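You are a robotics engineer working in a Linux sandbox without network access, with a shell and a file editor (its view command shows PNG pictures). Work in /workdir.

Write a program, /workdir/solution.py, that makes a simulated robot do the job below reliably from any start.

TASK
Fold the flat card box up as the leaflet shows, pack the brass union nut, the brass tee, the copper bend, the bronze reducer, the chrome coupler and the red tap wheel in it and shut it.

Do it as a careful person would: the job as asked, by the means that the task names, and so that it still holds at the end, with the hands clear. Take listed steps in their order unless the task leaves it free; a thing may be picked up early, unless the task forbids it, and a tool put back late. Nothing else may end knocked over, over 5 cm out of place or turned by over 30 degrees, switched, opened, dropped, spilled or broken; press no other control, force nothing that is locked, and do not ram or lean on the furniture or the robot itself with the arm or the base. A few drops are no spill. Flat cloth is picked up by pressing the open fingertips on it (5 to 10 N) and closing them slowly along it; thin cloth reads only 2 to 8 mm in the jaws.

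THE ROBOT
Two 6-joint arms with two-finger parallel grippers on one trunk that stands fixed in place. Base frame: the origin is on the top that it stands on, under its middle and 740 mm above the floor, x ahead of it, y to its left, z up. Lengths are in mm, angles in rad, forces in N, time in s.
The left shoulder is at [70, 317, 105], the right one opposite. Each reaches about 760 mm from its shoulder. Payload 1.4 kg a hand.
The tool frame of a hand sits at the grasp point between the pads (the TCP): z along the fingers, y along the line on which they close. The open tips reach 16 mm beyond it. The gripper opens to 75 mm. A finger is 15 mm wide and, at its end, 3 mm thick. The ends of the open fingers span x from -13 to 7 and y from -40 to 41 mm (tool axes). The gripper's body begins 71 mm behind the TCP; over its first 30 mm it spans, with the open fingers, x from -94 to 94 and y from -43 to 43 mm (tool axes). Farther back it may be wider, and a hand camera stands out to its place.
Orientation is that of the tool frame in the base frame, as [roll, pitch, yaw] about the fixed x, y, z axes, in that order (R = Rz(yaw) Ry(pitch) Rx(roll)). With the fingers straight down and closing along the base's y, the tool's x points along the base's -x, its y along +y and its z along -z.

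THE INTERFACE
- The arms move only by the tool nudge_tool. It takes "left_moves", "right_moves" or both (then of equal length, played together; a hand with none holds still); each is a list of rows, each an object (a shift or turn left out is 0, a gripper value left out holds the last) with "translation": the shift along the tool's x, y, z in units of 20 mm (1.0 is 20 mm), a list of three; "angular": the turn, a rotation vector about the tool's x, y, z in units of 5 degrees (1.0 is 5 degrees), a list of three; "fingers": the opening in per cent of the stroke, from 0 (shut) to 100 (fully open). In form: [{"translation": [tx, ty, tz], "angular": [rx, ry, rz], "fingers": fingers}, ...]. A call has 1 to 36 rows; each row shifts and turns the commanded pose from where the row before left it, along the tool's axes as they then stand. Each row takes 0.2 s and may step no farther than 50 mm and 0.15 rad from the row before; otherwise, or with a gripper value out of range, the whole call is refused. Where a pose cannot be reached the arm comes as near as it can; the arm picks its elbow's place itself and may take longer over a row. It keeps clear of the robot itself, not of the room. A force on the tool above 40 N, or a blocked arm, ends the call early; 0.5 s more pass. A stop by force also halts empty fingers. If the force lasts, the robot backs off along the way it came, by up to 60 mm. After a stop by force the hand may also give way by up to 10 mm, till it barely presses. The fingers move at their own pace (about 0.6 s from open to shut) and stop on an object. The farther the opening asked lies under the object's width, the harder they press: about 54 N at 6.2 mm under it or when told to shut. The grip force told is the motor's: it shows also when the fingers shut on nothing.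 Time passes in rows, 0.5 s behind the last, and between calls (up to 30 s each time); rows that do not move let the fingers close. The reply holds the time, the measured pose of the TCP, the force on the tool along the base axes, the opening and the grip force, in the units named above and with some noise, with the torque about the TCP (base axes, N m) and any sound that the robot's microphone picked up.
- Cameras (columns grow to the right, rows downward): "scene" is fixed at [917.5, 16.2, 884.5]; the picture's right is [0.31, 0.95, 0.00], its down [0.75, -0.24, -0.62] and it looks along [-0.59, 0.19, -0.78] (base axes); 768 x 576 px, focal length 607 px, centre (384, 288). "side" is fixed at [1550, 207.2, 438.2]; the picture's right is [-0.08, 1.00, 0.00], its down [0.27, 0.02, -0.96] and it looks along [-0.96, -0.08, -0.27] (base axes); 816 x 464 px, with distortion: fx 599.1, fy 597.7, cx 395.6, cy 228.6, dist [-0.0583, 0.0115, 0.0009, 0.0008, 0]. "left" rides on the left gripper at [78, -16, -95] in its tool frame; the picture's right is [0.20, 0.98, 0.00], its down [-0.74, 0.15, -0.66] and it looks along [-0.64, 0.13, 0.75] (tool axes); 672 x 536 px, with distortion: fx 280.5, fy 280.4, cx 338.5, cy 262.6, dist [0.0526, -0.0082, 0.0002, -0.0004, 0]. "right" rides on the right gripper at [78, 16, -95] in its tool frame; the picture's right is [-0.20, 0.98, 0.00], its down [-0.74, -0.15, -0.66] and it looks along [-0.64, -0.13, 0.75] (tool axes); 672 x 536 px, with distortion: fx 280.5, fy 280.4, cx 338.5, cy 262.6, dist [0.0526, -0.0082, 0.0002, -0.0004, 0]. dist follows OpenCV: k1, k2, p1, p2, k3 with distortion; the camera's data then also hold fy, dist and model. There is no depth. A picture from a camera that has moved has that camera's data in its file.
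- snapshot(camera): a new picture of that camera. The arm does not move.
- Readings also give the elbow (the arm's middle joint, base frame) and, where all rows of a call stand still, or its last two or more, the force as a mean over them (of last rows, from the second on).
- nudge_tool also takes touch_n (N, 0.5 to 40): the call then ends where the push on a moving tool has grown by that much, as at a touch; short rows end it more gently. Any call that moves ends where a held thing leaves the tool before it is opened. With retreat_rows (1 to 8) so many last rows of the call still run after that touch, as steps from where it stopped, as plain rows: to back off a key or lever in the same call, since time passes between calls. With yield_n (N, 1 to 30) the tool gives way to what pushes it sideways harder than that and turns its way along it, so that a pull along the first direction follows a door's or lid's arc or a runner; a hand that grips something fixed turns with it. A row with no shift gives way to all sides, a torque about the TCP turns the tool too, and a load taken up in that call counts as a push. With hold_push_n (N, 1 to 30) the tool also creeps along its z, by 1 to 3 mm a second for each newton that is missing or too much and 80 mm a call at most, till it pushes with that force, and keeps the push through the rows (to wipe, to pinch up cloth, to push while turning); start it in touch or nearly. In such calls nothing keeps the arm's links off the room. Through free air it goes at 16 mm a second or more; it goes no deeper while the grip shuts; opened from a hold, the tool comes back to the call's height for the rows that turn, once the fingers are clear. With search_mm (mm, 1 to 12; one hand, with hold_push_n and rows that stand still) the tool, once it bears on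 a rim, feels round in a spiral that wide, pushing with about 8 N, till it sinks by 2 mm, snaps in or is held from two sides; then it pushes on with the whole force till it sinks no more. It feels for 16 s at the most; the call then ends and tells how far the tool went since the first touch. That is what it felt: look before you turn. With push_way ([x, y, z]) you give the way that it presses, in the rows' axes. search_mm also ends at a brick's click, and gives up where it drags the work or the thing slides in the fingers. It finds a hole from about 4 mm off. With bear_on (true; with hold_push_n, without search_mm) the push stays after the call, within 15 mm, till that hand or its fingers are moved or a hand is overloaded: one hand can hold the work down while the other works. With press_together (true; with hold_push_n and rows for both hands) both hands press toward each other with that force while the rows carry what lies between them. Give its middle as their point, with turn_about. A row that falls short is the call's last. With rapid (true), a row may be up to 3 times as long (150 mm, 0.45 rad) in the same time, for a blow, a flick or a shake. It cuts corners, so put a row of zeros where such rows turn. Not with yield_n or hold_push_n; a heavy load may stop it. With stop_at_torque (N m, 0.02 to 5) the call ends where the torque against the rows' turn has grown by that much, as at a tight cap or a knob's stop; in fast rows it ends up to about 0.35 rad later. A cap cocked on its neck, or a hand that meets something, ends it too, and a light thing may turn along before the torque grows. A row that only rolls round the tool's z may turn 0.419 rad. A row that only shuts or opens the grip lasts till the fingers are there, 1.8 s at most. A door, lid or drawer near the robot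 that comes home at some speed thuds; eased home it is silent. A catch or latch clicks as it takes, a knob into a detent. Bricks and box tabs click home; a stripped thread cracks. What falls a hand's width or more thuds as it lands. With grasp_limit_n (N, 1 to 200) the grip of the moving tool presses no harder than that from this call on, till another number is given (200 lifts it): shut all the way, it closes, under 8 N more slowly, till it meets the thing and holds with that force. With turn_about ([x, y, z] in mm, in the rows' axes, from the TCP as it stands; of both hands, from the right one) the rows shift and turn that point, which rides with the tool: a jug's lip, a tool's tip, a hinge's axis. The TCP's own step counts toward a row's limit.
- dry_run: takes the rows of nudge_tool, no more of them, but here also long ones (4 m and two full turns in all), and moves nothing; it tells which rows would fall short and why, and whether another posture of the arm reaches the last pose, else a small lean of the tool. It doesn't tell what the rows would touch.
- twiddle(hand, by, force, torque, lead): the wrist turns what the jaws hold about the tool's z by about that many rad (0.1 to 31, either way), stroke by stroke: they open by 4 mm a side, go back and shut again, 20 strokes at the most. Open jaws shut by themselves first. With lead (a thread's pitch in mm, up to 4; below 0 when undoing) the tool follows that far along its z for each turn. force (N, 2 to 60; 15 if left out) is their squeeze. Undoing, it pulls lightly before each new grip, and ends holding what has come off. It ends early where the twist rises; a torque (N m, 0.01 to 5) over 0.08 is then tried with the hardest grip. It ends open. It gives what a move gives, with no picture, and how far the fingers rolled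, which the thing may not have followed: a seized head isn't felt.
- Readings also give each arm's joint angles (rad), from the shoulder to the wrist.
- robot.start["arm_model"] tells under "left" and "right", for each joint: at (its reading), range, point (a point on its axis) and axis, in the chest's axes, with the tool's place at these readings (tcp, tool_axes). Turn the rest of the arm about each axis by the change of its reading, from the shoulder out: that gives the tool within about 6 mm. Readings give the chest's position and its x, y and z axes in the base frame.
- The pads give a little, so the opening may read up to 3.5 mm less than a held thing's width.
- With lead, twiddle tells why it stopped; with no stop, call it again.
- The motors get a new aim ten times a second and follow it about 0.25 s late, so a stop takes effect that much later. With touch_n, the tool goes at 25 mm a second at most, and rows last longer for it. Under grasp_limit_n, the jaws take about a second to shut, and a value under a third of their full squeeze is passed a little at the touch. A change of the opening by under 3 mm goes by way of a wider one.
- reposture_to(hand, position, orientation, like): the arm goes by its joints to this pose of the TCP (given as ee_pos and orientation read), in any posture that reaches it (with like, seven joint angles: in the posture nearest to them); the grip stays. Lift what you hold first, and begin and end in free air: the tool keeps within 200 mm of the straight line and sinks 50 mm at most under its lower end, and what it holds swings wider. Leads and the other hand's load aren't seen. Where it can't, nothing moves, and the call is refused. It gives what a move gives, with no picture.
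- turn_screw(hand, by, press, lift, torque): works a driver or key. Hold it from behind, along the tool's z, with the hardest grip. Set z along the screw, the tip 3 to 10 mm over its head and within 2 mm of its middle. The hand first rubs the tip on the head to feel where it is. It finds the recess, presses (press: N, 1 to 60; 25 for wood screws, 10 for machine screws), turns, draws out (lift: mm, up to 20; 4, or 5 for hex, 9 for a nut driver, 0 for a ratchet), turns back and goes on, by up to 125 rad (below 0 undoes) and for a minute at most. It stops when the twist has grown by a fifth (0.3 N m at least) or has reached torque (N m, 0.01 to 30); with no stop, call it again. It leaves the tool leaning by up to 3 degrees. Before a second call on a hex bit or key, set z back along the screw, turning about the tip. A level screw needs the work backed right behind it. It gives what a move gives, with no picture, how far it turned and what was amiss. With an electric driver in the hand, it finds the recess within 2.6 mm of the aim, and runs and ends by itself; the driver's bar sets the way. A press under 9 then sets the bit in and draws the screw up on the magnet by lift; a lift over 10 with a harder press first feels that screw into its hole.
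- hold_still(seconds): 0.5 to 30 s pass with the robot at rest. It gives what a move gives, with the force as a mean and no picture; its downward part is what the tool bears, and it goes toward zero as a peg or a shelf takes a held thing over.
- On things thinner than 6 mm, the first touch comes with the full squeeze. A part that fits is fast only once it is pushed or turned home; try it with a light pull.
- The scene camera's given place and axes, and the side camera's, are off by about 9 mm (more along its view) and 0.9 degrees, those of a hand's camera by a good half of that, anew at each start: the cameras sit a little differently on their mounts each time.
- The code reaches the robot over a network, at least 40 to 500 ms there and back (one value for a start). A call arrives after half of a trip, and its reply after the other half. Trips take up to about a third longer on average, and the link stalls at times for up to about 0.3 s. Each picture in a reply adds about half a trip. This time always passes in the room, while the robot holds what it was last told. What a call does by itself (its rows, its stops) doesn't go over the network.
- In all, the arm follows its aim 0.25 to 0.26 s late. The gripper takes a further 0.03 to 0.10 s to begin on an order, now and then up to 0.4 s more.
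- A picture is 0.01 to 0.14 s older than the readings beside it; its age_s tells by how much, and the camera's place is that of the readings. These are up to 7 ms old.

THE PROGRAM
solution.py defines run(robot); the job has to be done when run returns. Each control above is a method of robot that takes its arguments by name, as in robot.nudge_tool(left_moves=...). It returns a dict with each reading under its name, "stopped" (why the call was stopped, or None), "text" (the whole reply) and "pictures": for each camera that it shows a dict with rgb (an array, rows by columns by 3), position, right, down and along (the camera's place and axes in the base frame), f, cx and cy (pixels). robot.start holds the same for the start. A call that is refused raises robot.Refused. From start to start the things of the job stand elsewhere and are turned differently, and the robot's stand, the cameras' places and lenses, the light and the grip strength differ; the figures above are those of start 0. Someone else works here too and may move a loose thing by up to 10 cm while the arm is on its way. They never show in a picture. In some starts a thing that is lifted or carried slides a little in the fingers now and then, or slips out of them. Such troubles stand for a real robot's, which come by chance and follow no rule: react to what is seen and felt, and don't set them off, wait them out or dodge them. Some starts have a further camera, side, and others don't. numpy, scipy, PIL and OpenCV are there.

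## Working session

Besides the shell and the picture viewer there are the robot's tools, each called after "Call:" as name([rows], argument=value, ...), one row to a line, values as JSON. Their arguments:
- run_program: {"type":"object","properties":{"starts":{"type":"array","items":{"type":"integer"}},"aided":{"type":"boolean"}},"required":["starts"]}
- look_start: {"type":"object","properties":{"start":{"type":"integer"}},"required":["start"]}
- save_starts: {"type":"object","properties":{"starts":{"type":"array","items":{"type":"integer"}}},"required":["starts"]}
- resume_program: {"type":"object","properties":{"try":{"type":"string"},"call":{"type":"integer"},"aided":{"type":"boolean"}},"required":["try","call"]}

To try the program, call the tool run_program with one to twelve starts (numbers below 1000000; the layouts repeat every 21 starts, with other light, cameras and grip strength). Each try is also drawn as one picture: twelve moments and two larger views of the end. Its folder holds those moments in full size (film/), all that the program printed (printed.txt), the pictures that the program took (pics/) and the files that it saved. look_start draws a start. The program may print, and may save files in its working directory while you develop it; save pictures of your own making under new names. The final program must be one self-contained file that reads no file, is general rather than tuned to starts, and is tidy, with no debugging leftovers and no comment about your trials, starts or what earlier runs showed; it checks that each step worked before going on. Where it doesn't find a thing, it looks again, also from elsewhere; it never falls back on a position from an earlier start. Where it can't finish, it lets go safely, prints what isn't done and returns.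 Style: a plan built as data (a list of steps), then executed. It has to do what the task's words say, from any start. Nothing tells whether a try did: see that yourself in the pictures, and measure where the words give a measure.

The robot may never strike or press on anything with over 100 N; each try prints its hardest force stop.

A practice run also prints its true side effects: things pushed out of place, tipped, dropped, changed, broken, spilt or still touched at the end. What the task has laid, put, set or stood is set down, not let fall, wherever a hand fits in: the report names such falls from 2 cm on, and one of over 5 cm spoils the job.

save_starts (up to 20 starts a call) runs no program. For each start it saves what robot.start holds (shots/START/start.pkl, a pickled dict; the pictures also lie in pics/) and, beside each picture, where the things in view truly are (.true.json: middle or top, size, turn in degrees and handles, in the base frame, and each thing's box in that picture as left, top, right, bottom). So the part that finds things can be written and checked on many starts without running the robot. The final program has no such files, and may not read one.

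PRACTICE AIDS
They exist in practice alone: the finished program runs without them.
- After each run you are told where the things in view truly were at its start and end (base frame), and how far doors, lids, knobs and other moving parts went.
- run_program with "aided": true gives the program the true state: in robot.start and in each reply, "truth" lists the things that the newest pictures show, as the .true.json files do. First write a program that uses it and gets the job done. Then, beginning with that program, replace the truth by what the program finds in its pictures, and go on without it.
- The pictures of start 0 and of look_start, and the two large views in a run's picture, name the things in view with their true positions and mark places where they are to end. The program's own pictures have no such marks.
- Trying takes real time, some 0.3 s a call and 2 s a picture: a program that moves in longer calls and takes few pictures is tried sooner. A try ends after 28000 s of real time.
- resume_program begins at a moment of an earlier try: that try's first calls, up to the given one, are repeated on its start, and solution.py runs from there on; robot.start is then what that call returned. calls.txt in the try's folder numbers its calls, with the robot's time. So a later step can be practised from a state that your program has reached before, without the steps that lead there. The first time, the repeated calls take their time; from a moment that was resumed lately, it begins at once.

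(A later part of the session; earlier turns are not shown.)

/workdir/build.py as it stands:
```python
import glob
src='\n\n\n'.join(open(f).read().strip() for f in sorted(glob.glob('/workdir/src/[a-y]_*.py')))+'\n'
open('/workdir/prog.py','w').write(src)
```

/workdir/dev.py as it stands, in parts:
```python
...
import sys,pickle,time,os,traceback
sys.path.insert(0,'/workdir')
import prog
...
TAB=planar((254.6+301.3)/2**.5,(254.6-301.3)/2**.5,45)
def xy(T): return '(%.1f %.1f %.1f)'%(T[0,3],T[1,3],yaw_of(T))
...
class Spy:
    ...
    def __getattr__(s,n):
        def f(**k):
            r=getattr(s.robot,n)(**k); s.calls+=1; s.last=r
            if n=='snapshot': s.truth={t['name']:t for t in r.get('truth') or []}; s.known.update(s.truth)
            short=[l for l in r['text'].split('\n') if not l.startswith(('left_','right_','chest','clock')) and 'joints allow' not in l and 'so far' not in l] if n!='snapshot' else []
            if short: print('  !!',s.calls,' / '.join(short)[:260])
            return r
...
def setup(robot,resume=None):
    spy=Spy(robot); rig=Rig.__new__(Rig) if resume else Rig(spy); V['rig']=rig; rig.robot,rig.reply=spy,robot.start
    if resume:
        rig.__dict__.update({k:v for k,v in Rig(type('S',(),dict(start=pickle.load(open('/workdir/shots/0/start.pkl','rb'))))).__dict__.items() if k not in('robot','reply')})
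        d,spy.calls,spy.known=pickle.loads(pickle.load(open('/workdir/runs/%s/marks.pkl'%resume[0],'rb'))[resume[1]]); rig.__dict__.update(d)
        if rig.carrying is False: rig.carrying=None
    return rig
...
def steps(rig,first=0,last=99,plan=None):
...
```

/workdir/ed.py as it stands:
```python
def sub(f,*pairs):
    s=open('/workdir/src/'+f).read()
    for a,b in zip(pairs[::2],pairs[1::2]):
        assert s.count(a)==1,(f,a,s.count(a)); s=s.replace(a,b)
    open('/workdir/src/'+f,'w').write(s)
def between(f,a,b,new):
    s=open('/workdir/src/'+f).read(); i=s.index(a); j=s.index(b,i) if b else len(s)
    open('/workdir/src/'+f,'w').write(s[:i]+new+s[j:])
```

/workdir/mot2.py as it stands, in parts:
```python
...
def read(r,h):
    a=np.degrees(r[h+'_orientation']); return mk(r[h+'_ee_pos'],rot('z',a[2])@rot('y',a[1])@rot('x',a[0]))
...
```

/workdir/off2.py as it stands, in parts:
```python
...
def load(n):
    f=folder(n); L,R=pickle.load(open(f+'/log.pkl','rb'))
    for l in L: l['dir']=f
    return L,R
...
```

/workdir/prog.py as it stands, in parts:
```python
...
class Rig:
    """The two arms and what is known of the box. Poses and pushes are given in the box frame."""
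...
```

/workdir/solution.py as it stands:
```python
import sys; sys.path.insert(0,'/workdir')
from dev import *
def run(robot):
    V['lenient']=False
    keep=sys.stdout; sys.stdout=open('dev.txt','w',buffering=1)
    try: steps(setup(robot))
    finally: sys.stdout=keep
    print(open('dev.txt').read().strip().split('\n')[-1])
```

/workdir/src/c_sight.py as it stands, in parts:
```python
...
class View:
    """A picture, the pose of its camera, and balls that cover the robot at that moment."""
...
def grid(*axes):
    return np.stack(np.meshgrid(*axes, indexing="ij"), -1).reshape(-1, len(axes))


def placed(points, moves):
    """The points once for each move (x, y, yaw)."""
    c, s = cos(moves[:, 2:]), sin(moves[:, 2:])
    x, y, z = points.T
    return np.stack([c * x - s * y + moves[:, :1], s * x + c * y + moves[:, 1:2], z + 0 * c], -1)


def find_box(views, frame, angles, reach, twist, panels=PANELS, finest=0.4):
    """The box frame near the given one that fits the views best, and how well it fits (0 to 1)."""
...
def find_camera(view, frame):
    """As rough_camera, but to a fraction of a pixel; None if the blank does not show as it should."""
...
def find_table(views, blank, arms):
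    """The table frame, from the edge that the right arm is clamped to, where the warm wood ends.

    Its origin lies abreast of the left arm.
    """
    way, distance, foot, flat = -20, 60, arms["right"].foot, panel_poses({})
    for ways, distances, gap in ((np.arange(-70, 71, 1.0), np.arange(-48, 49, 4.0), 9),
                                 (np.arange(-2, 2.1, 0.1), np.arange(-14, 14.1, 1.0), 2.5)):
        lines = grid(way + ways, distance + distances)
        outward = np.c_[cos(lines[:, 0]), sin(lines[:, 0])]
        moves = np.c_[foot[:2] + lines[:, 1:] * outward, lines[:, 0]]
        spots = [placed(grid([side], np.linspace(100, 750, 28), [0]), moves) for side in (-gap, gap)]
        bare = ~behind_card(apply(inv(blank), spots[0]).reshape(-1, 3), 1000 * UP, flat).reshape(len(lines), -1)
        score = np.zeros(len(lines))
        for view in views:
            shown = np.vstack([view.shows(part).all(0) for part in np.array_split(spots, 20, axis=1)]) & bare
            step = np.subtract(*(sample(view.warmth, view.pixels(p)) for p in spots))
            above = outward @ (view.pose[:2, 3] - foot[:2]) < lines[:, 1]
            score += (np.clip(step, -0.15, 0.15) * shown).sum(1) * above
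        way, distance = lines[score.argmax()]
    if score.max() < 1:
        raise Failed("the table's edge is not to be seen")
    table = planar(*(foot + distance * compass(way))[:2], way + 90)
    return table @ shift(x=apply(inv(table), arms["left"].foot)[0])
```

Call:
run_program(starts=[1008,1012,1014,1020,1022,1023,1024,1026,1027], aided=true)

```text
start 1008: the program ran to its end; ended at 48 s after 29 calls; force stops 0; side effects: none; picture: runs/081_start1008/film.png
truly, at the start (base frame, mm): flat card box middle [255.0, 144.0, 2.0], turned 40.0 degrees; brass union nut middle [527.0, 415.0, 12.0], turned -96.0 degrees; flat card box inside top [254.0, 145.0, 3.0], turned 40.0 degrees; brass tee middle [520.0, 353.0, 14.0], turned -96.0 degrees; copper bend middle [514.0, 283.0, 13.0], turned -96.0 degrees; bronze reducer middle [597.0, 408.0, 14.0], turned -96.0 degrees; chrome coupler middle [591.0, 346.0, 14.0], turned -96.0 degrees; red tap wheel middle [585.0, 284.0, 13.0], turned -96.0 degrees; pink t-shirt middle [361.0, 523.0, 35.0], its own corners (two of the hem, then the upper outer ends) [[415.0, 462.0, 2.0], [349.0, 503.0, 1.0], [419.0, 604.0, 1.0], [353.0, 428.0, 3.0]], the middle of its top edge [334.0, 625.0, 2.0], 17% lying open; flat card box right lid wing middle [223.0, 353.0, 2.0], turned to 0.0 degrees (shut 90.0, open 0.0); flat card box lid flap middle [89.0, 344.0, 2.0], turned to 0.0 degrees (shut 90.0, open 0.0); flat card box lid middle [141.0, 281.0, 2.0], turned to -0.0 degrees (shut 90.0, open 0.0); flat card box right back ear middle [289.0, 290.0, 2.0], turned to 0.0 degrees (shut 90.0, open 0.0); flat card box inner wall middle [346.0, 34.0, 2.0], turned to 0.0 degrees (shut 90.0, open 0.0);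 flat card box back wall middle [197.0, 214.0, 2.0], turned to -0.0 degrees (shut 90.0, open 0.0); flat card box left front ear middle [224.0, -5.0, 2.0], turned to -0.0 degrees (shut 90.0, open 0.0)
truly, at the end (base frame, mm): flat card box middle [255.0, 144.0, 2.0], turned 40.0 degrees; brass union nut middle [527.0, 415.0, 12.0], turned -96.0 degrees; flat card box inside top [254.0, 145.0, 3.0], turned 40.0 degrees; brass tee middle [520.0, 353.0, 14.0], turned -96.0 degrees; copper bend middle [514.0, 283.0, 13.0], turned -96.0 degrees; bronze reducer middle [597.0, 408.0, 14.0], turned -96.0 degrees; chrome coupler middle [591.0, 346.0, 14.0], turned -96.0 degrees; red tap wheel middle [585.0, 284.0, 13.0], turned -96.0 degrees; pink t-shirt middle [361.0, 523.0, 35.0], its own corners (two of the hem, then the upper outer ends) [[415.0, 462.0, 2.0], [349.0, 503.0, 1.0], [419.0, 604.0, 1.0], [353.0, 428.0, 3.0]], the middle of its top edge [334.0, 625.0, 2.0], 17% lying open; flat card box right back ear middle [289.0, 290.0, 2.0], turned to 0.0 degrees (shut 90.0, open 0.0); flat card box right lid wing middle [223.0, 353.0, 2.0], turned to 0.0 degrees (shut 90.0, open 0.0); flat card box right side middle [347.0, 220.0, 2.0], turned to 0.0 degrees (shut 90.0, open 0.0); fittings tray middle [559.0, 349.0, 6.0], turned -96.0 degrees; flat card box lid middle [141.0, 281.0, 2.0], turned to -0.0 degrees (shut 90.0, open 0.0); flat card box back wall middle [197.0, 214.0, 2.0], turned to -0.0 degrees (shut 90.0, open 0.0); flat card box right front ear middle [407.0, 147.0, 2.0], turned to -0.0 degrees (shut 90.0, open 0.0)
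truly, parts that move: flat card box right lid wing turns from 90 (shut) to 0 (open) degrees: 0 at the start, 0 to 0 on the way, 0 at the end; flat card box lid flap turns from 90 (shut) to 0 (open) degrees: 0 at the start, 0 to 0 on the way, 0 at the end; flat card box lid turns from 90 (shut) to 0 (open) degrees: -0 at the start, -0 to -0 on the way, -0 at the end; flat card box right back ear turns from 90 (shut) to 0 (open) degrees: 0 at the start, 0 to 0 on the way, 0 at the end; flat card box inner wall turns from 90 (shut) to 0 (open) degrees: 0 at the start, 0 to 0 on the way, 0 at the end; flat card box back wall turns from 90 (shut) to 0 (open) degrees: -0 at the start, -0 to -0 on the way, -0 at the end; flat card box left front ear turns from 90 (shut) to 0 (open) degrees: -0 at the start, -0 to -0 on the way, -0 at the end; flat card box wall top turns from 90 (shut) to 0 (open) degrees: -0 at the start, -0 to -0 on the way, -0 at the end
ValueError: operands could not be broadcast together with shapes (2,28) (3525,28)

start 1012: the program ran to its end; ended at 50 s after 32 calls; force stops 0; side effects: none; picture: runs/081_start1012/film.png
truly, at the start (base frame, mm): flat card box middle [222.0, 78.0, 2.0], turned 48.0 degrees; brass union nut middle [567.0, 377.0, 12.0], turned -166.0 degrees; flat card box inside top [221.0, 79.0, 3.0], turned 48.0 degrees; brass tee middle [507.0, 363.0, 14.0], turned -166.0 degrees; copper bend middle [439.0, 344.0, 13.0], turned -166.0 degrees; bronze reducer middle [584.0, 309.0, 14.0], turned -166.0 degrees; chrome coupler middle [524.0, 293.0, 14.0], turned -166.0 degrees; red tap wheel middle [464.0, 278.0, 13.0], turned -166.0 degrees; pink t-shirt middle [325.0, 488.0, 34.0], its own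 corners (two of the hem, then the upper outer ends) [[380.0, 427.0, 2.0], [313.0, 468.0, 1.0], [384.0, 568.0, 1.0], [317.0, 393.0, 3.0]], the middle of its top edge [298.0, 589.0, 2.0], 17% lying open; flat card box inner wall middle [329.0, -17.0, 2.0], turned to 0.0 degrees (shut 90.0, open 0.0); flat card box left front ear middle [213.0, -73.0, 2.0], turned to -0.0 degrees (shut 90.0, open 0.0); flat card box wall top middle [310.0, 0.0, 2.0], turned to -0.0 degrees (shut 90.0, open 0.0); flat card box front wall middle [290.0, 17.0, 2.0], turned to -0.0 degrees (shut 90.0, open 0.0); flat card box right lid wing middle [160.0, 280.0, 2.0], turned to 0.0 degrees (shut 90.0, open 0.0); flat card box left side middle [142.0, -10.0, 2.0], turned to 0.0 degrees (shut 90.0, open 0.0); flat card box right back ear middle [234.0, 228.0, 2.0], turned to 0.0 degrees (shut 90.0, open 0.0)
truly, at the end (base frame, mm): flat card box middle [222.0, 78.0, 2.0], turned 48.0 degrees; brass union nut middle [567.0, 377.0, 12.0], turned -166.0 degrees; flat card box inside top [221.0, 79.0, 3.0], turned 48.0 degrees; brass tee middle [507.0, 363.0, 14.0], turned -166.0 degrees; copper bend middle [439.0, 344.0, 13.0], turned -166.0 degrees; bronze reducer middle [584.0, 309.0, 14.0], turned -166.0 degrees; chrome coupler middle [524.0, 293.0, 14.0], turned -166.0 degrees; red tap wheel middle [464.0, 278.0, 13.0], turned -166.0 degrees; pink t-shirt middle [325.0, 488.0, 34.0], its own corners (two of the hem, then the upper outer ends) [[380.0, 427.0, 2.0], [313.0, 468.0, 1.0], [384.0, 568.0, 1.0], [317.0, 393.0, 3.0]], the middle of its top edge [298.0, 589.0, 2.0], 17% lying open; fittings tray middle [516.0, 324.0, 6.0], turned -166.0 degrees; flat card box right back ear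 middle [234.0, 228.0, 2.0], turned to 0.0 degrees (shut 90.0, open 0.0); flat card box right lid wing middle [160.0, 280.0, 2.0], turned to 0.0 degrees (shut 90.0, open 0.0); flat card box right side middle [302.0, 167.0, 2.0], turned to 0.0 degrees (shut 90.0, open 0.0); flat card box right front ear middle [372.0, 104.0, 2.0], turned to -0.0 degrees (shut 90.0, open 0.0); flat card box back wall middle [154.0, 140.0, 2.0], turned to -0.0 degrees (shut 90.0, open 0.0); flat card box lid middle [89.0, 197.0, 2.0], turned to -0.0 degrees (shut 90.0, open 0.0)
truly, parts that move: flat card box inner wall turns from 90 (shut) to 0 (open) degrees: 0 at the start, 0 to 0 on the way, 0 at the end; flat card box left front ear turns from 90 (shut) to 0 (open) degrees: -0 at the start, -0 to -0 on the way, -0 at the end; flat card box wall top turns from 90 (shut) to 0 (open) degrees: -0 at the start, -0 to -0 on the way, -0 at the end; flat card box front wall turns from 90 (shut) to 0 (open) degrees: -0 at the start, -0 to -0 on the way, -0 at the end; flat card box right lid wing turns from 90 (shut) to 0 (open) degrees: 0 at the start, 0 to 0 on the way, 0 at the end; flat card box left side turns from 90 (shut) to 0 (open) degrees: 0 at the start, 0 to 0 on the way, 0 at the end; flat card box right back ear turns from 90 (shut) to 0 (open) degrees: 0 at the start, 0 to 0 on the way, 0 at the end; flat card box right front ear turns from 90 (shut) to 0 (open) degrees: -0 at the start, -0 to -0 on the way, -0 at the end
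ValueError: operands could not be broadcast together with shapes (2,28) (3525,28)

start 1014: the program ran to its end; ended at 54 s after 32 calls; force stops 0; side effects: none; picture: runs/081_start1014/film.png
truly, at the start (base frame, mm): flat card box middle [213.0, 71.0, 2.0], turned 32.0 degrees; brass union nut middle [608.0, 348.0, 12.0], turned 157.0 degrees; flat card box inside top [212.0, 73.0, 3.0], turned 32.0 degrees; brass tee middle [552.0, 374.0, 14.0], turned 157.0 degrees; copper bend middle [487.0, 401.0, 13.0], turned 156.0 degrees; bronze reducer middle [580.0, 284.0, 14.0], turned 157.0 degrees; chrome coupler middle [523.0, 309.0, 14.0], turned 157.0 degrees; red tap wheel middle [466.0, 333.0, 13.0], turned 157.0 degrees; pink t-shirt middle [325.0, 488.0, 35.0], its own corners (two of the hem, then the upper outer ends) [[380.0, 427.0, 2.0], [313.0, 468.0, 1.0], [384.0, 568.0, 1.0], [317.0, 393.0, 3.0]], the middle of its top edge [298.0, 589.0, 2.0], 17% lying open; flat card box inner wall middle [288.0, -51.0, 2.0], turned to 0.0 degrees (shut 90.0, open 0.0); flat card box wall top middle [275.0, -29.0, 2.0], turned to -0.0 degrees (shut 90.0, open 0.0); flat card box front wall middle [261.0, -7.0, 2.0], turned to -0.0 degrees (shut 90.0, open 0.0); flat card box right lid wing middle [210.0, 282.0, 2.0], turned to 0.0 degrees (shut 90.0, open 0.0); flat card box left front ear middle [161.0, -71.0, 2.0], turned to -0.0 degrees (shut 90.0, open 0.0); flat card box lid flap middle [76.0, 293.0, 2.0], turned to 0.0 degrees (shut 90.0, open 0.0); flat card box right front ear middle [364.0, 54.0, 2.0], turned to -0.0 degrees (shut 90.0, open 0.0)
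truly, at the end (base frame, mm): flat card box middle [213.0, 71.0, 2.0], turned 32.0 degrees; brass union nut middle [608.0, 348.0, 12.0], turned 157.0 degrees; flat card box inside top [212.0, 73.0, 3.0], turned 32.0 degrees; brass tee middle [552.0, 374.0, 14.0], turned 157.0 degrees; copper bend middle [487.0, 401.0, 13.0], turned 156.0 degrees; bronze reducer middle [580.0, 284.0, 14.0], turned 157.0 degrees; chrome coupler middle [523.0, 309.0, 14.0], turned 157.0 degrees; red tap wheel middle [466.0, 333.0, 13.0], turned 157.0 degrees; pink t-shirt middle [325.0, 488.0, 35.0], its own corners (two of the hem, then the upper outer ends) [[380.0, 427.0, 2.0], [313.0, 468.0, 1.0], [384.0, 568.0, 1.0], [317.0, 393.0, 3.0]], the middle of its top edge [298.0, 589.0, 2.0], 17% lying open; fittings tray middle [536.0, 338.0, 6.0], turned 157.0 degrees; flat card box right lid wing middle [210.0, 282.0, 2.0], turned to 0.0 degrees (shut 90.0, open 0.0); flat card box right back ear middle [266.0, 211.0, 2.0], turned to 0.0 degrees (shut 90.0, open 0.0); flat card box right side middle [314.0, 134.0, 2.0], turned to 0.0 degrees (shut 90.0, open 0.0); flat card box lid middle [119.0, 223.0, 2.0], turned to -0.0 degrees (shut 90.0, open 0.0); flat card box lid flap middle [76.0, 293.0, 2.0], turned to 0.0 degrees (shut 90.0, open 0.0); flat card box back wall middle [165.0, 149.0, 2.0], turned to -0.0 degrees (shut 90.0, open 0.0)
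truly, parts that move: flat card box inner wall turns from 90 (shut) to 0 (open) degrees: 0 at the start, 0 to 0 on the way, 0 at the end; flat card box wall top turns from 90 (shut) to 0 (open) degrees: -0 at the start, -0 to -0 on the way, -0 at the end; flat card box front wall turns from 90 (shut) to 0 (open) degrees: -0 at the start, -0 to -0 on the way, -0 at the end; flat card box right lid wing turns from 90 (shut) to 0 (open) degrees: 0 at the start, 0 to 0 on the way, 0 at the end; flat card box left front ear turns from 90 (shut) to 0 (open) degrees: -0 at the start, -0 to -0 on the way, -0 at the end; flat card box lid flap turns from 90 (shut) to 0 (open) degrees: 0 at the start, 0 to 0 on the way, 0 at the end; flat card box right front ear turns from 90 (shut) to 0 (open) degrees: -0 at the start, -0 to -0 on the way, -0 at the end; flat card box right back ear turns from 90 (shut) to 0 (open) degrees: 0 at the start, 0 to 0 on the way, 0 at the end
ValueError: operands could not be broadcast together with shapes (2,28) (3525,28)

start 1020: the program ran to its end; ended at 46 s after 32 calls; force stops 0; side effects: none; picture: runs/081_start1020/film.png
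truly, at the start (base frame, mm): flat card box middle [245.0, 79.0, 2.0], turned 12.0 degrees; brass union nut middle [471.0, 332.0, 12.0], turned -20.0 degrees; flat card box inside top [245.0, 81.0, 3.0], turned 12.0 degrees; brass tee middle [529.0, 310.0, 14.0], turned -20.0 degrees; copper bend middle [596.0, 287.0, 13.0], turned -20.0 degrees; bronze reducer middle [495.0, 398.0, 14.0], turned -20.0 degrees; chrome coupler middle [554.0, 377.0, 14.0], turned -20.0 degrees; red tap wheel middle [612.0, 356.0, 13.0], turned -20.0 degrees; pink t-shirt middle [325.0, 488.0, 35.0], its own corners (two of the hem, then the upper outer ends) [[380.0, 427.0, 2.0], [313.0, 468.0, 1.0], [384.0, 568.0, 1.0], [317.0, 393.0, 3.0]], the middle of its top edge [298.0, 589.0, 2.0], 17% lying open; flat card box inner wall middle [276.0, -61.0, 2.0], turned to 0.0 degrees (shut 90.0, open 0.0); flat card box lid flap middle [190.0, 333.0, 2.0], turned to 0.0 degrees (shut 90.0, open 0.0); flat card box wall top middle [271.0, -36.0, 2.0], turned to -0.0 degrees (shut 90.0, open 0.0); flat card box right front ear middle [382.0, 12.0, 2.0], turned to -0.0 degrees (shut 90.0, open 0.0); flat card box front wall middle [265.0, -11.0, 2.0], turned to -0.0 degrees (shut 90.0, open 0.0); flat card box left front ear middle [149.0, -39.0, 2.0], turned to -0.0 degrees (shut 90.0, open 0.0); flat card box right lid wing middle [313.0, 279.0, 2.0], turned to 0.0 degrees (shut 90.0, open 0.0)
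truly, at the end (base frame, mm): flat card box middle [245.0, 79.0, 2.0], turned 12.0 degrees; brass union nut middle [471.0, 332.0, 12.0], turned -20.0 degrees; flat card box inside top [245.0, 81.0, 3.0], turned 12.0 degrees; brass tee middle [529.0, 310.0, 14.0], turned -20.0 degrees; copper bend middle [596.0, 287.0, 13.0], turned -20.0 degrees; bronze reducer middle [495.0, 398.0, 14.0], turned -20.0 degrees; chrome coupler middle [554.0, 377.0, 14.0], turned -20.0 degrees; red tap wheel middle [612.0, 356.0, 13.0], turned -20.0 degrees; pink t-shirt middle [325.0, 488.0, 35.0], its own corners (two of the hem, then the upper outer ends) [[380.0, 427.0, 2.0], [313.0, 468.0, 1.0], [384.0, 568.0, 1.0], [317.0, 393.0, 3.0]], the middle of its top edge [298.0, 589.0, 2.0], 17% lying open; flat card box right lid wing middle [313.0, 279.0, 2.0], turned to 0.0 degrees (shut 90.0, open 0.0); fittings tray middle [543.0, 347.0, 6.0], turned -20.0 degrees; flat card box lid flap middle [190.0, 333.0, 2.0], turned to 0.0 degrees (shut 90.0, open 0.0); flat card box right back ear middle [342.0, 193.0, 2.0], turned to 0.0 degrees (shut 90.0, open 0.0); flat card box lid middle [208.0, 253.0, 2.0], turned to -0.0 degrees (shut 90.0, open 0.0); flat card box back wall middle [226.0, 169.0, 2.0], turned to -0.0 degrees (shut 90.0, open 0.0); flat card box right side middle [362.0, 104.0, 2.0], turned to 0.0 degrees (shut 90.0, open 0.0)
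truly, parts that move: flat card box inner wall turns from 90 (shut) to 0 (open) degrees: 0 at the start, 0 to 0 on the way, 0 at the end; flat card box lid flap turns from 90 (shut) to 0 (open) degrees: 0 at the start, 0 to 0 on the way, 0 at the end; flat card box wall top turns from 90 (shut) to 0 (open) degrees: -0 at the start, -0 to -0 on the way, -0 at the end; flat card box right front ear turns from 90 (shut) to 0 (open) degrees: -0 at the start, -0 to -0 on the way, -0 at the end; flat card box front wall turns from 90 (shut) to 0 (open) degrees: -0 at the start, -0 to -0 on the way, -0 at the end; flat card box left front ear turns from 90 (shut) to 0 (open) degrees: -0 at the start, -0 to -0 on the way, -0 at the end; flat card box right lid wing turns from 90 (shut) to 0 (open) degrees: 0 at the start, 0 to 0 on the way, 0 at the end; flat card box right side turns from 90 (shut) to 0 (open) degrees: 0 at the start, 0 to 0 on the way, 0 at the end
ValueError: operands could not be broadcast together with shapes (2,28) (3525,28)

start 1022: the program ran to its end; ended at 49 s after 32 calls; force stops 0; side effects: none; picture: runs/081_start1022/film.png
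truly, at the start (base frame, mm): flat card box middle [202.0, 58.0, 2.0], turned 33.0 degrees; brass union nut middle [416.0, 238.0, 12.0], turned -37.0 degrees; flat card box inside top [201.0, 60.0, 3.0], turned 33.0 degrees; brass tee middle [465.0, 200.0, 14.0], turned -37.0 degrees; copper bend middle [521.0, 159.0, 13.0], turned -37.0 degrees; bronze reducer middle [459.0, 294.0, 14.0], turned -37.0 degrees; chrome coupler middle [508.0, 257.0, 14.0], turned -37.0 degrees; red tap wheel middle [557.0, 219.0, 13.0], turned -37.0 degrees; fittings tray middle [489.0, 231.0, 6.0], turned -37.0 degrees; flat card box right back ear middle [253.0, 199.0, 2.0], turned to 0.0 degrees (shut 90.0, open 0.0); pink t-shirt middle [326.0, 487.0, 35.0], its own corners (two of the hem, then the upper outer ends) [[380.0, 427.0, 2.0], [313.0, 468.0, 1.0], [384.0, 568.0, 1.0], [317.0, 393.0, 3.0]], the middle of its top edge [298.0, 589.0, 2.0], 17% lying open; flat card box right side middle [303.0, 122.0, 2.0], turned to 0.0 degrees (shut 90.0, open 0.0); flat card box right lid wing middle [196.0, 269.0, 2.0], turned to 0.0 degrees (shut 90.0, open 0.0); flat card box right front ear middle [353.0, 43.0, 2.0], turned to -0.0 degrees (shut 90.0, open 0.0); flat card box inner wall middle [279.0, -62.0, 2.0], turned to 0.0 degrees (shut 90.0, open 0.0); flat card box wall top middle [266.0, -41.0, 2.0], turned to -0.0 degrees (shut 90.0, open 0.0)
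truly, at the end (base frame, mm): flat card box middle [202.0, 58.0, 2.0], turned 33.0 degrees; brass union nut middle [416.0, 238.0, 12.0], turned -37.0 degrees; flat card box inside top [201.0, 60.0, 3.0], turned 33.0 degrees; brass tee middle [465.0, 200.0, 14.0], turned -37.0 degrees; copper bend middle [521.0, 159.0, 13.0], turned -37.0 degrees; bronze reducer middle [459.0, 294.0, 14.0], turned -37.0 degrees; chrome coupler middle [508.0, 257.0, 14.0], turned -37.0 degrees; red tap wheel middle [557.0, 219.0, 13.0], turned -37.0 degrees; pink t-shirt middle [326.0, 487.0, 35.0], its own corners (two of the hem, then the upper outer ends) [[380.0, 427.0, 2.0], [313.0, 468.0, 1.0], [384.0, 568.0, 1.0], [317.0, 393.0, 3.0]], the middle of its top edge [298.0, 589.0, 2.0], 17% lying open; fittings tray middle [489.0, 231.0, 6.0], turned -37.0 degrees; flat card box right lid wing middle [196.0, 269.0, 2.0], turned to 0.0 degrees (shut 90.0, open 0.0); flat card box right back ear middle [253.0, 199.0, 2.0], turned to 0.0 degrees (shut 90.0, open 0.0); flat card box right side middle [303.0, 122.0, 2.0], turned to 0.0 degrees (shut 90.0, open 0.0); flat card box lid middle [106.0, 208.0, 2.0], turned to -0.0 degrees (shut 90.0, open 0.0); flat card box lid flap middle [62.0, 277.0, 2.0], turned to 0.0 degrees (shut 90.0, open 0.0); flat card box back wall middle [153.0, 135.0, 2.0], turned to -0.0 degrees (shut 90.0, open 0.0)
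truly, parts that move: flat card box right back ear turns from 90 (shut) to 0 (open) degrees: 0 at the start, 0 to 0 on the way, 0 at the end; flat card box right side turns from 90 (shut) to 0 (open) degrees: 0 at the start, 0 to 0 on the way, 0 at the end; flat card box right lid wing turns from 90 (shut) to 0 (open) degrees: 0 at the start, 0 to 0 on the way, 0 at the end; flat card box right front ear turns from 90 (shut) to 0 (open) degrees: -0 at the start, -0 to -0 on the way, -0 at the end; flat card box inner wall turns from 90 (shut) to 0 (open) degrees: 0 at the start, 0 to 0 on the way, 0 at the end; flat card box wall top turns from 90 (shut) to 0 (open) degrees: -0 at the start, -0 to -0 on the way, -0 at the end; flat card box front wall turns from 90 (shut) to 0 (open) degrees: -0 at the start, -0 to -0 on the way, -0 at the end; flat card box lid turns from 90 (shut) to 0 (open) degrees: -0 at the start, -0 to -0 on the way, -0 at the end
ValueError: operands could not be broadcast together with shapes (2,28) (3525,28)

start 1023: the program ran to its end; ended at 54 s after 32 calls; force stops 0; side effects: none; picture: runs/081_start1023/film.png
truly, at the start (base frame, mm): flat card box middle [251.0, 98.0, 2.0], turned 67.0 degrees; brass union nut middle [539.0, 238.0, 12.0], turned 32.0 degrees; flat card box inside top [249.0, 98.0, 3.0], turned 67.0 degrees; brass tee middle [592.0, 269.0, 14.0], turned 32.0 degrees; copper bend middle [651.0, 308.0, 13.0], turned 32.0 degrees; bronze reducer middle [502.0, 297.0, 14.0], turned 32.0 degrees; chrome coupler middle [554.0, 330.0, 14.0], turned 32.0 degrees; red tap wheel middle [606.0, 363.0, 13.0], turned 32.0 degrees; pink t-shirt middle [323.0, 490.0, 33.0], its own corners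 (two of the hem, then the upper outer ends) [[380.0, 427.0, 2.0], [313.0, 468.0, 1.0], [384.0, 568.0, 1.0], [317.0, 393.0, 3.0]], the middle of its top edge [299.0, 590.0, 2.0], 17% lying open; flat card box right lid wing middle [126.0, 268.0, 2.0], turned to 0.0 degrees (shut 90.0, open 0.0); flat card box left front ear middle [292.0, -49.0, 2.0], turned to -0.0 degrees (shut 90.0, open 0.0); flat card box right back ear middle [212.0, 242.0, 2.0], turned to 0.0 degrees (shut 90.0, open 0.0); flat card box inner wall middle [383.0, 42.0, 2.0], turned to 0.0 degrees (shut 90.0, open 0.0); flat card box left side middle [205.0, -12.0, 2.0], turned to 0.0 degrees (shut 90.0, open 0.0); flat card box right side middle [297.0, 208.0, 2.0], turned to 0.0 degrees (shut 90.0, open 0.0); flat card box wall top middle [359.0, 52.0, 2.0], turned to -0.0 degrees (shut 90.0, open 0.0)
truly, at the end (base frame, mm): flat card box middle [251.0, 98.0, 2.0], turned 67.0 degrees; brass union nut middle [539.0, 238.0, 12.0], turned 32.0 degrees; flat card box inside top [249.0, 98.0, 3.0], turned 67.0 degrees; brass tee middle [592.0, 269.0, 14.0], turned 32.0 degrees; copper bend middle [651.0, 308.0, 13.0], turned 32.0 degrees; bronze reducer middle [502.0, 297.0, 14.0], turned 32.0 degrees; chrome coupler middle [554.0, 330.0, 14.0], turned 32.0 degrees; red tap wheel middle [606.0, 363.0, 13.0], turned 32.0 degrees; pink t-shirt middle [323.0, 490.0, 33.0], its own corners (two of the hem, then the upper outer ends) [[380.0, 427.0, 2.0], [313.0, 468.0, 1.0], [384.0, 568.0, 1.0], [317.0, 393.0, 3.0]], the middle of its top edge [299.0, 590.0, 2.0], 17% lying open; flat card box right side middle [297.0, 208.0, 2.0], turned to 0.0 degrees (shut 90.0, open 0.0); fittings tray middle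 [571.0, 303.0, 6.0], turned 32.0 degrees; flat card box right back ear middle [212.0, 242.0, 2.0], turned to 0.0 degrees (shut 90.0, open 0.0); flat card box right front ear middle [383.0, 171.0, 2.0], turned to -0.0 degrees (shut 90.0, open 0.0); flat card box right lid wing middle [126.0, 268.0, 2.0], turned to 0.0 degrees (shut 90.0, open 0.0); flat card box back wall middle [166.0, 133.0, 2.0], turned to -0.0 degrees (shut 90.0, open 0.0); flat card box front wall middle [335.0, 62.0, 2.0], turned to -0.0 degrees (shut 90.0, open 0.0)
truly, parts that move: flat card box right lid wing turns from 90 (shut) to 0 (open) degrees: 0 at the start, 0 to 0 on the way, 0 at the end; flat card box left front ear turns from 90 (shut) to 0 (open) degrees: -0 at the start, -0 to -0 on the way, -0 at the end; flat card box right back ear turns from 90 (shut) to 0 (open) degrees: 0 at the start, 0 to 0 on the way, 0 at the end; flat card box inner wall turns from 90 (shut) to 0 (open) degrees: 0 at the start, 0 to 0 on the way, 0 at the end; flat card box left side turns from 90 (shut) to 0 (open) degrees: 0 at the start, 0 to 0 on the way, 0 at the end; flat card box right side turns from 90 (shut) to 0 (open) degrees: 0 at the start, 0 to 0 on the way, 0 at the end; flat card box wall top turns from 90 (shut) to 0 (open) degrees: -0 at the start, -0 to -0 on the way, -0 at the end; flat card box front wall turns from 90 (shut) to 0 (open) degrees: -0 at the start, -0 to -0 on the way, -0 at the end
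ValueError: operands could not be broadcast together with shapes (2,28) (3525,28)

start 1024: the program ran to its end; ended at 58 s after 32 calls; force stops 0; side effects: none; picture: runs/081_start1024/film.png
truly, at the start (base frame, mm): flat card box middle [208.0, 77.0, 2.0], turned 23.0 degrees; brass union nut middle [444.0, 263.0, 12.0], turned 3.0 degrees; flat card box inside top [207.0, 78.0, 3.0], turned 23.0 degrees; brass tee middle [506.0, 265.0, 14.0], turned 3.0 degrees; copper bend middle [576.0, 271.0, 13.0], turned 3.0 degrees; bronze reducer middle [440.0, 333.0, 14.0], turned 3.0 degrees; chrome coupler middle [502.0, 337.0, 14.0], turned 3.0 degrees; red tap wheel middle [564.0, 340.0, 13.0], turned 3.0 degrees; fittings tray middle [504.0, 305.0, 6.0], turned 3.0 degrees; flat card box right back ear middle [283.0, 207.0, 2.0], turned to 0.0 degrees (shut 90.0, open 0.0); flat card box right lid wing middle [239.0, 286.0, 2.0], turned to 0.0 degrees (shut 90.0, open 0.0); pink t-shirt middle [326.0, 487.0, 35.0], its own corners (two of the hem, then the upper outer ends) [[380.0, 427.0, 2.0], [313.0, 468.0, 1.0], [384.0, 568.0, 1.0], [317.0, 393.0, 3.0]], the middle of its top edge [298.0, 589.0, 2.0], 17% lying open; flat card box right side middle [318.0, 122.0, 2.0], turned to 0.0 degrees (shut 90.0, open 0.0); flat card box back wall middle [172.0, 162.0, 2.0], turned to -0.0 degrees (shut 90.0, open 0.0); flat card box lid middle [139.0, 241.0, 2.0], turned to -0.0 degrees (shut 90.0, open 0.0); flat card box right front ear middle [354.0, 35.0, 2.0], turned to -0.0 degrees (shut 90.0, open 0.0)
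truly, at the end (base frame, mm): flat card box middle [208.0, 77.0, 2.0], turned 23.0 degrees; brass union nut middle [444.0, 263.0, 12.0], turned 3.0 degrees; flat card box inside top [207.0, 78.0, 3.0], turned 23.0 degrees; brass tee middle [506.0, 265.0, 14.0], turned 3.0 degrees; copper bend middle [576.0, 271.0, 13.0], turned 3.0 degrees; bronze reducer middle [440.0, 333.0, 14.0], turned 3.0 degrees; chrome coupler middle [502.0, 337.0, 14.0], turned 3.0 degrees; red tap wheel middle [564.0, 340.0, 13.0], turned 3.0 degrees; pink t-shirt middle [326.0, 487.0, 35.0], its own corners (two of the hem, then the upper outer ends) [[380.0, 427.0, 2.0], [313.0, 468.0, 1.0], [384.0, 568.0, 1.0], [317.0, 393.0, 3.0]], the middle of its top edge [298.0, 589.0, 2.0], 17% lying open; fittings tray middle [504.0, 305.0, 6.0], turned 3.0 degrees; flat card box right lid wing middle [239.0, 286.0, 2.0], turned to 0.0 degrees (shut 90.0, open 0.0); flat card box right back ear middle [283.0, 207.0, 2.0], turned to 0.0 degrees (shut 90.0, open 0.0); flat card box lid flap middle [108.0, 317.0, 2.0], turned to 0.0 degrees (shut 90.0, open 0.0); flat card box lid middle [139.0, 241.0, 2.0], turned to -0.0 degrees (shut 90.0, open 0.0); flat card box right side middle [318.0, 122.0, 2.0], turned to 0.0 degrees (shut 90.0, open 0.0); flat card box back wall middle [172.0, 162.0, 2.0], turned to -0.0 degrees (shut 90.0, open 0.0)
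truly, parts that move: flat card box right back ear turns from 90 (shut) to 0 (open) degrees: 0 at the start, 0 to 0 on the way, 0 at the end; flat card box right lid wing turns from 90 (shut) to 0 (open) degrees: 0 at the start, 0 to 0 on the way, 0 at the end; flat card box right side turns from 90 (shut) to 0 (open) degrees: 0 at the start, 0 to 0 on the way, 0 at the end; flat card box back wall turns from 90 (shut) to 0 (open) degrees: -0 at the start, -0 to -0 on the way, -0 at the end; flat card box lid turns from 90 (shut) to 0 (open) degrees: -0 at the start, -0 to -0 on the way, -0 at the end; flat card box right front ear turns from 90 (shut) to 0 (open) degrees: -0 at the start, -0 to -0 on the way, -0 at the end; flat card box inner wall turns from 90 (shut) to 0 (open) degrees: 0 at the start, 0 to 0 on the way, 0 at the end; flat card box wall top turns from 90 (shut) to 0 (open) degrees: -0 at the start, -0 to -0 on the way, -0 at the end
ValueError: operands could not be broadcast together with shapes (2,28) (3525,28)

start 1026: the program ran to its end; ended at 53 s after 29 calls; force stops 0; side effects: none; picture: runs/081_start1026/film.png
truly, at the start (base frame, mm): flat card box middle [220.0, 119.0, 2.0], turned 37.0 degrees; brass union nut middle [555.0, 228.0, 12.0], turned 120.0 degrees; flat card box inside top [219.0, 120.0, 3.0], turned 37.0 degrees; brass tee middle [525.0, 283.0, 14.0], turned 120.0 degrees; copper bend middle [489.0, 343.0, 13.0], turned 120.0 degrees; bronze reducer middle [494.0, 193.0, 14.0], turned 120.0 degrees; chrome coupler middle [463.0, 247.0, 14.0], turned 120.0 degrees; red tap wheel middle [432.0, 301.0, 13.0], turned 120.0 degrees; fittings tray middle [491.0, 263.0, 6.0], turned 120.0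 degrees; flat card box right side middle [316.0, 190.0, 2.0], turned to 0.0 degrees (shut 90.0, open 0.0); flat card box right back ear middle [261.0, 263.0, 2.0], turned to 0.0 degrees (shut 90.0, open 0.0); flat card box right front ear middle [372.0, 114.0, 2.0], turned to -0.0 degrees (shut 90.0, open 0.0); flat card box right lid wing middle [199.0, 329.0, 2.0], turned to 0.0 degrees (shut 90.0, open 0.0); pink t-shirt middle [361.0, 522.0, 35.0], its own corners (two of the hem, then the upper outer ends) [[415.0, 462.0, 2.0], [349.0, 503.0, 1.0], [419.0, 604.0, 1.0], [353.0, 428.0, 3.0]], the middle of its top edge [334.0, 625.0, 2.0], 17% lying open; flat card box back wall middle [165.0, 193.0, 2.0], turned to -0.0 degrees (shut 90.0, open 0.0); flat card box front wall middle [275.0, 45.0, 2.0], turned to -0.0 degrees (shut 90.0, open 0.0)
truly, at the end (base frame, mm): flat card box middle [220.0, 119.0, 2.0], turned 37.0 degrees; brass union nut middle [555.0, 228.0, 12.0], turned 120.0 degrees; flat card box inside top [219.0, 120.0, 3.0], turned 37.0 degrees; brass tee middle [525.0, 283.0, 14.0], turned 120.0 degrees; copper bend middle [489.0, 343.0, 13.0], turned 120.0 degrees; bronze reducer middle [494.0, 193.0, 14.0], turned 120.0 degrees; chrome coupler middle [463.0, 247.0, 14.0], turned 120.0 degrees; red tap wheel middle [432.0, 301.0, 13.0], turned 120.0 degrees; pink t-shirt middle [361.0, 522.0, 35.0], its own corners (two of the hem, then the upper outer ends) [[415.0, 462.0, 2.0], [349.0, 503.0, 1.0], [419.0, 604.0, 1.0], [353.0, 428.0, 3.0]], the middle of its top edge [334.0, 625.0, 2.0], 17% lying open; flat card box right back ear middle [261.0, 263.0, 2.0], turned to 0.0 degrees (shut 90.0, open 0.0); flat card box right lid wing middle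 [199.0, 329.0, 2.0], turned to 0.0 degrees (shut 90.0, open 0.0); fittings tray middle [491.0, 263.0, 6.0], turned 120.0 degrees; flat card box right side middle [316.0, 190.0, 2.0], turned to 0.0 degrees (shut 90.0, open 0.0); flat card box lid middle [114.0, 262.0, 2.0], turned to -0.0 degrees (shut 90.0, open 0.0); flat card box right front ear middle [372.0, 114.0, 2.0], turned to -0.0 degrees (shut 90.0, open 0.0); flat card box back wall middle [165.0, 193.0, 2.0], turned to -0.0 degrees (shut 90.0, open 0.0)
truly, parts that move: flat card box right side turns from 90 (shut) to 0 (open) degrees: 0 at the start, 0 to 0 on the way, 0 at the end; flat card box right back ear turns from 90 (shut) to 0 (open) degrees: 0 at the start, 0 to 0 on the way, 0 at the end; flat card box right front ear turns from 90 (shut) to 0 (open) degrees: -0 at the start, -0 to -0 on the way, -0 at the end; flat card box right lid wing turns from 90 (shut) to 0 (open) degrees: 0 at the start, 0 to 0 on the way, 0 at the end; flat card box back wall turns from 90 (shut) to 0 (open) degrees: -0 at the start, -0 to -0 on the way, -0 at the end; flat card box front wall turns from 90 (shut) to 0 (open) degrees: -0 at the start, -0 to -0 on the way, -0 at the end; flat card box inner wall turns from 90 (shut) to 0 (open) degrees: 0 at the start, 0 to 0 on the way, 0 at the end; flat card box lid turns from 90 (shut) to 0 (open) degrees: -0 at the start, -0 to -0 on the way, -0 at the end
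ValueError: operands could not be broadcast together with shapes (2,28) (3525,28)

start 1027: the program ran to its end; ended at 50 s after 32 calls; force stops 0; side effects: none; picture: runs/081_start1027/film.png
truly, at the start (base frame, mm): flat card box middle [216.0, 87.0, 2.0], turned 30.0 degrees; brass union nut middle [535.0, 282.0, 12.0], turned 57.0 degrees; flat card box inside top [215.0, 89.0, 3.0], turned 30.0 degrees; brass tee middle [570.0, 333.0, 14.0], turned 57.0 degrees; copper bend middle [607.0, 393.0, 13.0], turned 57.0 degrees; bronze reducer middle [476.0, 320.0, 14.0], turned 57.0 degrees; chrome coupler middle [510.0, 372.0, 14.0], turned 57.0 degrees; red tap wheel middle [543.0, 424.0, 13.0], turned 57.0 degrees; pink t-shirt middle [326.0, 487.0, 35.0], its own corners (two of the hem, then the upper outer ends) [[380.0, 427.0, 2.0], [313.0, 468.0, 1.0], [384.0, 568.0, 1.0], [317.0, 393.0, 3.0]], the middle of its top edge [298.0, 589.0, 2.0], 17% lying open; flat card box inner wall middle [288.0, -36.0, 2.0], turned to 0.0 degrees (shut 90.0, open 0.0); flat card box wall top middle [276.0, -14.0, 2.0], turned to -0.0 degrees (shut 90.0, open 0.0); flat card box right lid wing middle [218.0, 298.0, 2.0], turned to 0.0 degrees (shut 90.0, open 0.0); flat card box lid flap middle [84.0, 312.0, 2.0], turned to 0.0 degrees (shut 90.0, open 0.0); flat card box front wall middle [262.0, 8.0, 2.0], turned to -0.0 degrees (shut 90.0, open 0.0); flat card box left front ear middle [161.0, -54.0, 2.0], turned to -0.0 degrees (shut 90.0, open 0.0); flat card box right front ear middle [366.0, 66.0, 2.0], turned to -0.0 degrees (shut 90.0, open 0.0)
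truly, at the end (base frame, mm): flat card box middle [216.0, 87.0, 2.0], turned 30.0 degrees; brass union nut middle [535.0, 282.0, 12.0], turned 57.0 degrees; flat card box inside top [215.0, 89.0, 3.0], turned 30.0 degrees; brass tee middle [570.0, 333.0, 14.0], turned 57.0 degrees; copper bend middle [607.0, 393.0, 13.0], turned 57.0 degrees; bronze reducer middle [476.0, 320.0, 14.0], turned 57.0 degrees; chrome coupler middle [510.0, 372.0, 14.0], turned 57.0 degrees; red tap wheel middle [543.0, 424.0, 13.0], turned 57.0 degrees; pink t-shirt middle [326.0, 487.0, 35.0], its own corners (two of the hem, then the upper outer ends) [[380.0, 427.0, 2.0], [313.0, 468.0, 1.0], [384.0, 568.0, 1.0], [317.0, 393.0, 3.0]], the middle of its top edge [298.0, 589.0, 2.0], 17% lying open; fittings tray middle [537.0, 355.0, 6.0], turned 57.0 degrees; flat card box right lid wing middle [218.0, 298.0, 2.0], turned to 0.0 degrees (shut 90.0, open 0.0); flat card box right back ear middle [273.0, 226.0, 2.0], turned to 0.0 degrees (shut 90.0, open 0.0); flat card box right side middle [319.0, 147.0, 2.0], turned to 0.0 degrees (shut 90.0, open 0.0); flat card box lid middle [126.0, 241.0, 2.0], turned to -0.0 degrees (shut 90.0, open 0.0); flat card box lid flap middle [84.0, 312.0, 2.0], turned to 0.0 degrees (shut 90.0, open 0.0); flat card box back wall middle [170.0, 166.0, 2.0], turned to -0.0 degrees (shut 90.0, open 0.0)
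truly, parts that move: flat card box inner wall turns from 90 (shut) to 0 (open) degrees: 0 at the start, 0 to 0 on the way, 0 at the end; flat card box wall top turns from 90 (shut) to 0 (open) degrees: -0 at the start, -0 to -0 on the way, -0 at the end; flat card box right lid wing turns from 90 (shut) to 0 (open) degrees: 0 at the start, 0 to 0 on the way, 0 at the end; flat card box lid flap turns from 90 (shut) to 0 (open) degrees: 0 at the start, 0 to 0 on the way, 0 at the end; flat card box front wall turns from 90 (shut) to 0 (open) degrees: -0 at the start, -0 to -0 on the way, -0 at the end; flat card box left front ear turns from 90 (shut) to 0 (open) degrees: -0 at the start, -0 to -0 on the way, -0 at the end; flat card box right front ear turns from 90 (shut) to 0 (open) degrees: -0 at the start, -0 to -0 on the way, -0 at the end; flat card box right back ear turns from 90 (shut) to 0 (open) degrees: 0 at the start, 0 to 0 on the way, 0 at the end
ValueError: operands could not be broadcast together with shapes (2,28) (3525,28)
```

```bash
cd /workdir; cat > /tmp/e.py <<'E'
import sys; sys.path.insert(0,'/workdir')
from ed import *
sub('c_sight.py','''        spots = [placed(grid([side], np.linspace(100, 750, 28), [0]), moves) for side in (-gap, gap)]
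''','''        spots = np.array([placed(grid([side], np.linspace(100, 750, 28), [0]), moves) for side in (-gap, gap)])
''')
s=open('/workdir/dev.py').read()
s=s.replace("s.calls+=1; s.last=r\n","s.calls+=1; s.last=r\n            if V.get('record'): pickle.dump((n,k,r),V['record']); V['record'].flush()\n")
open('/workdir/dev.py','w').write(s)
E
python3 /tmp/e.py; python3 build.py
cat > full.py <<'E'
import sys; sys.path.insert(0,'/workdir')
from dev import *
def run(robot):
    V['lenient']=False; V['record']=open('replies.pkl','wb'); pickle.dump(robot.start,V['record'])
    keep=sys.stdout; sys.stdout=open('dev.txt','w',buffering=1)
    try: steps(setup(robot))
    finally: sys.stdout=keep
    print(open('dev.txt').read().strip().split('\n')[-1])
E
cp full.py solution.py
cat > replay.py <<'E'
"run prog on the recorded replies of a run, as far as its calls agree"
import sys,pickle,glob,time,resource,importlib
prog=importlib.import_module(sys.argv[2] if len(sys.argv)>2 else 'prog')
f=open(sorted(glob.glob('/workdir/runs/'+sys.argv[1]+'*/replies.pkl'),key=len)[0],'rb')
class Robot:
    class Refused(Exception): pass
    start=pickle.load(f); n=0; same=0
    def __getattr__(s,name):
        def call(**k):
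            n,k0,r=pickle.load(f); Robot.n+=1; Robot.same+=k==k0
            if n!=name or k.get('camera')!=k0.get('camera'): print('calls part at',Robot.n,name,n,'same',Robot.same); sys.exit()
            return r
        return call
t=time.time(); prog.run(Robot()); print('calls',Robot.n,'same',Robot.same,'%.0f s'%(time.time()-t),resource.getrusage(0).ru_maxrss//1000,'MB')
E
cat > /tmp/q.py <<'E'
import sys; sys.path.insert(0,'/workdir')
from dev import *
class Rb: start=pickle.load(open('/workdir/shots/3/start.pkl','rb'))
d='runs/080_start3'; L,R=pickle.load(open(d+'/log.pkl','rb')); M=pickle.load(open(d+'/marks.pkl','rb'))
rig=Rig(Rb); rig.__dict__.update(pickle.loads(M[1])[0]); V['rig']=rig
vs=[]
for v in L[2:10]:
    p=dict(v['pic']); p['rgb']=cv2.imread(d+'/views/%03d.png'%v['file'])[:,:,::-1]; w=View(p,v['pose'],v['balls']); c=find_camera(w,rig.box)
    if c is not None: w.pose=rig.box@c; vs.append(w)
print(len(vs),xy(inv(TAB)@rig.table)); prog.find_table(vs,rig.box,rig.arms); prog.find_box(vs[:2],rig.box,{},56,12)
import resource; print(resource.getrusage(0).ru_maxrss//1000)
E
python3 /tmp/q.py; rm -rf runs/081_*
```

```text
8 (3.5 -0.3 0.4)
     find_table (3.5 -0.3 0.4) 1.8s
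     find_box (-16.8 219.5 7.3) q0.59 0.3s
231
```

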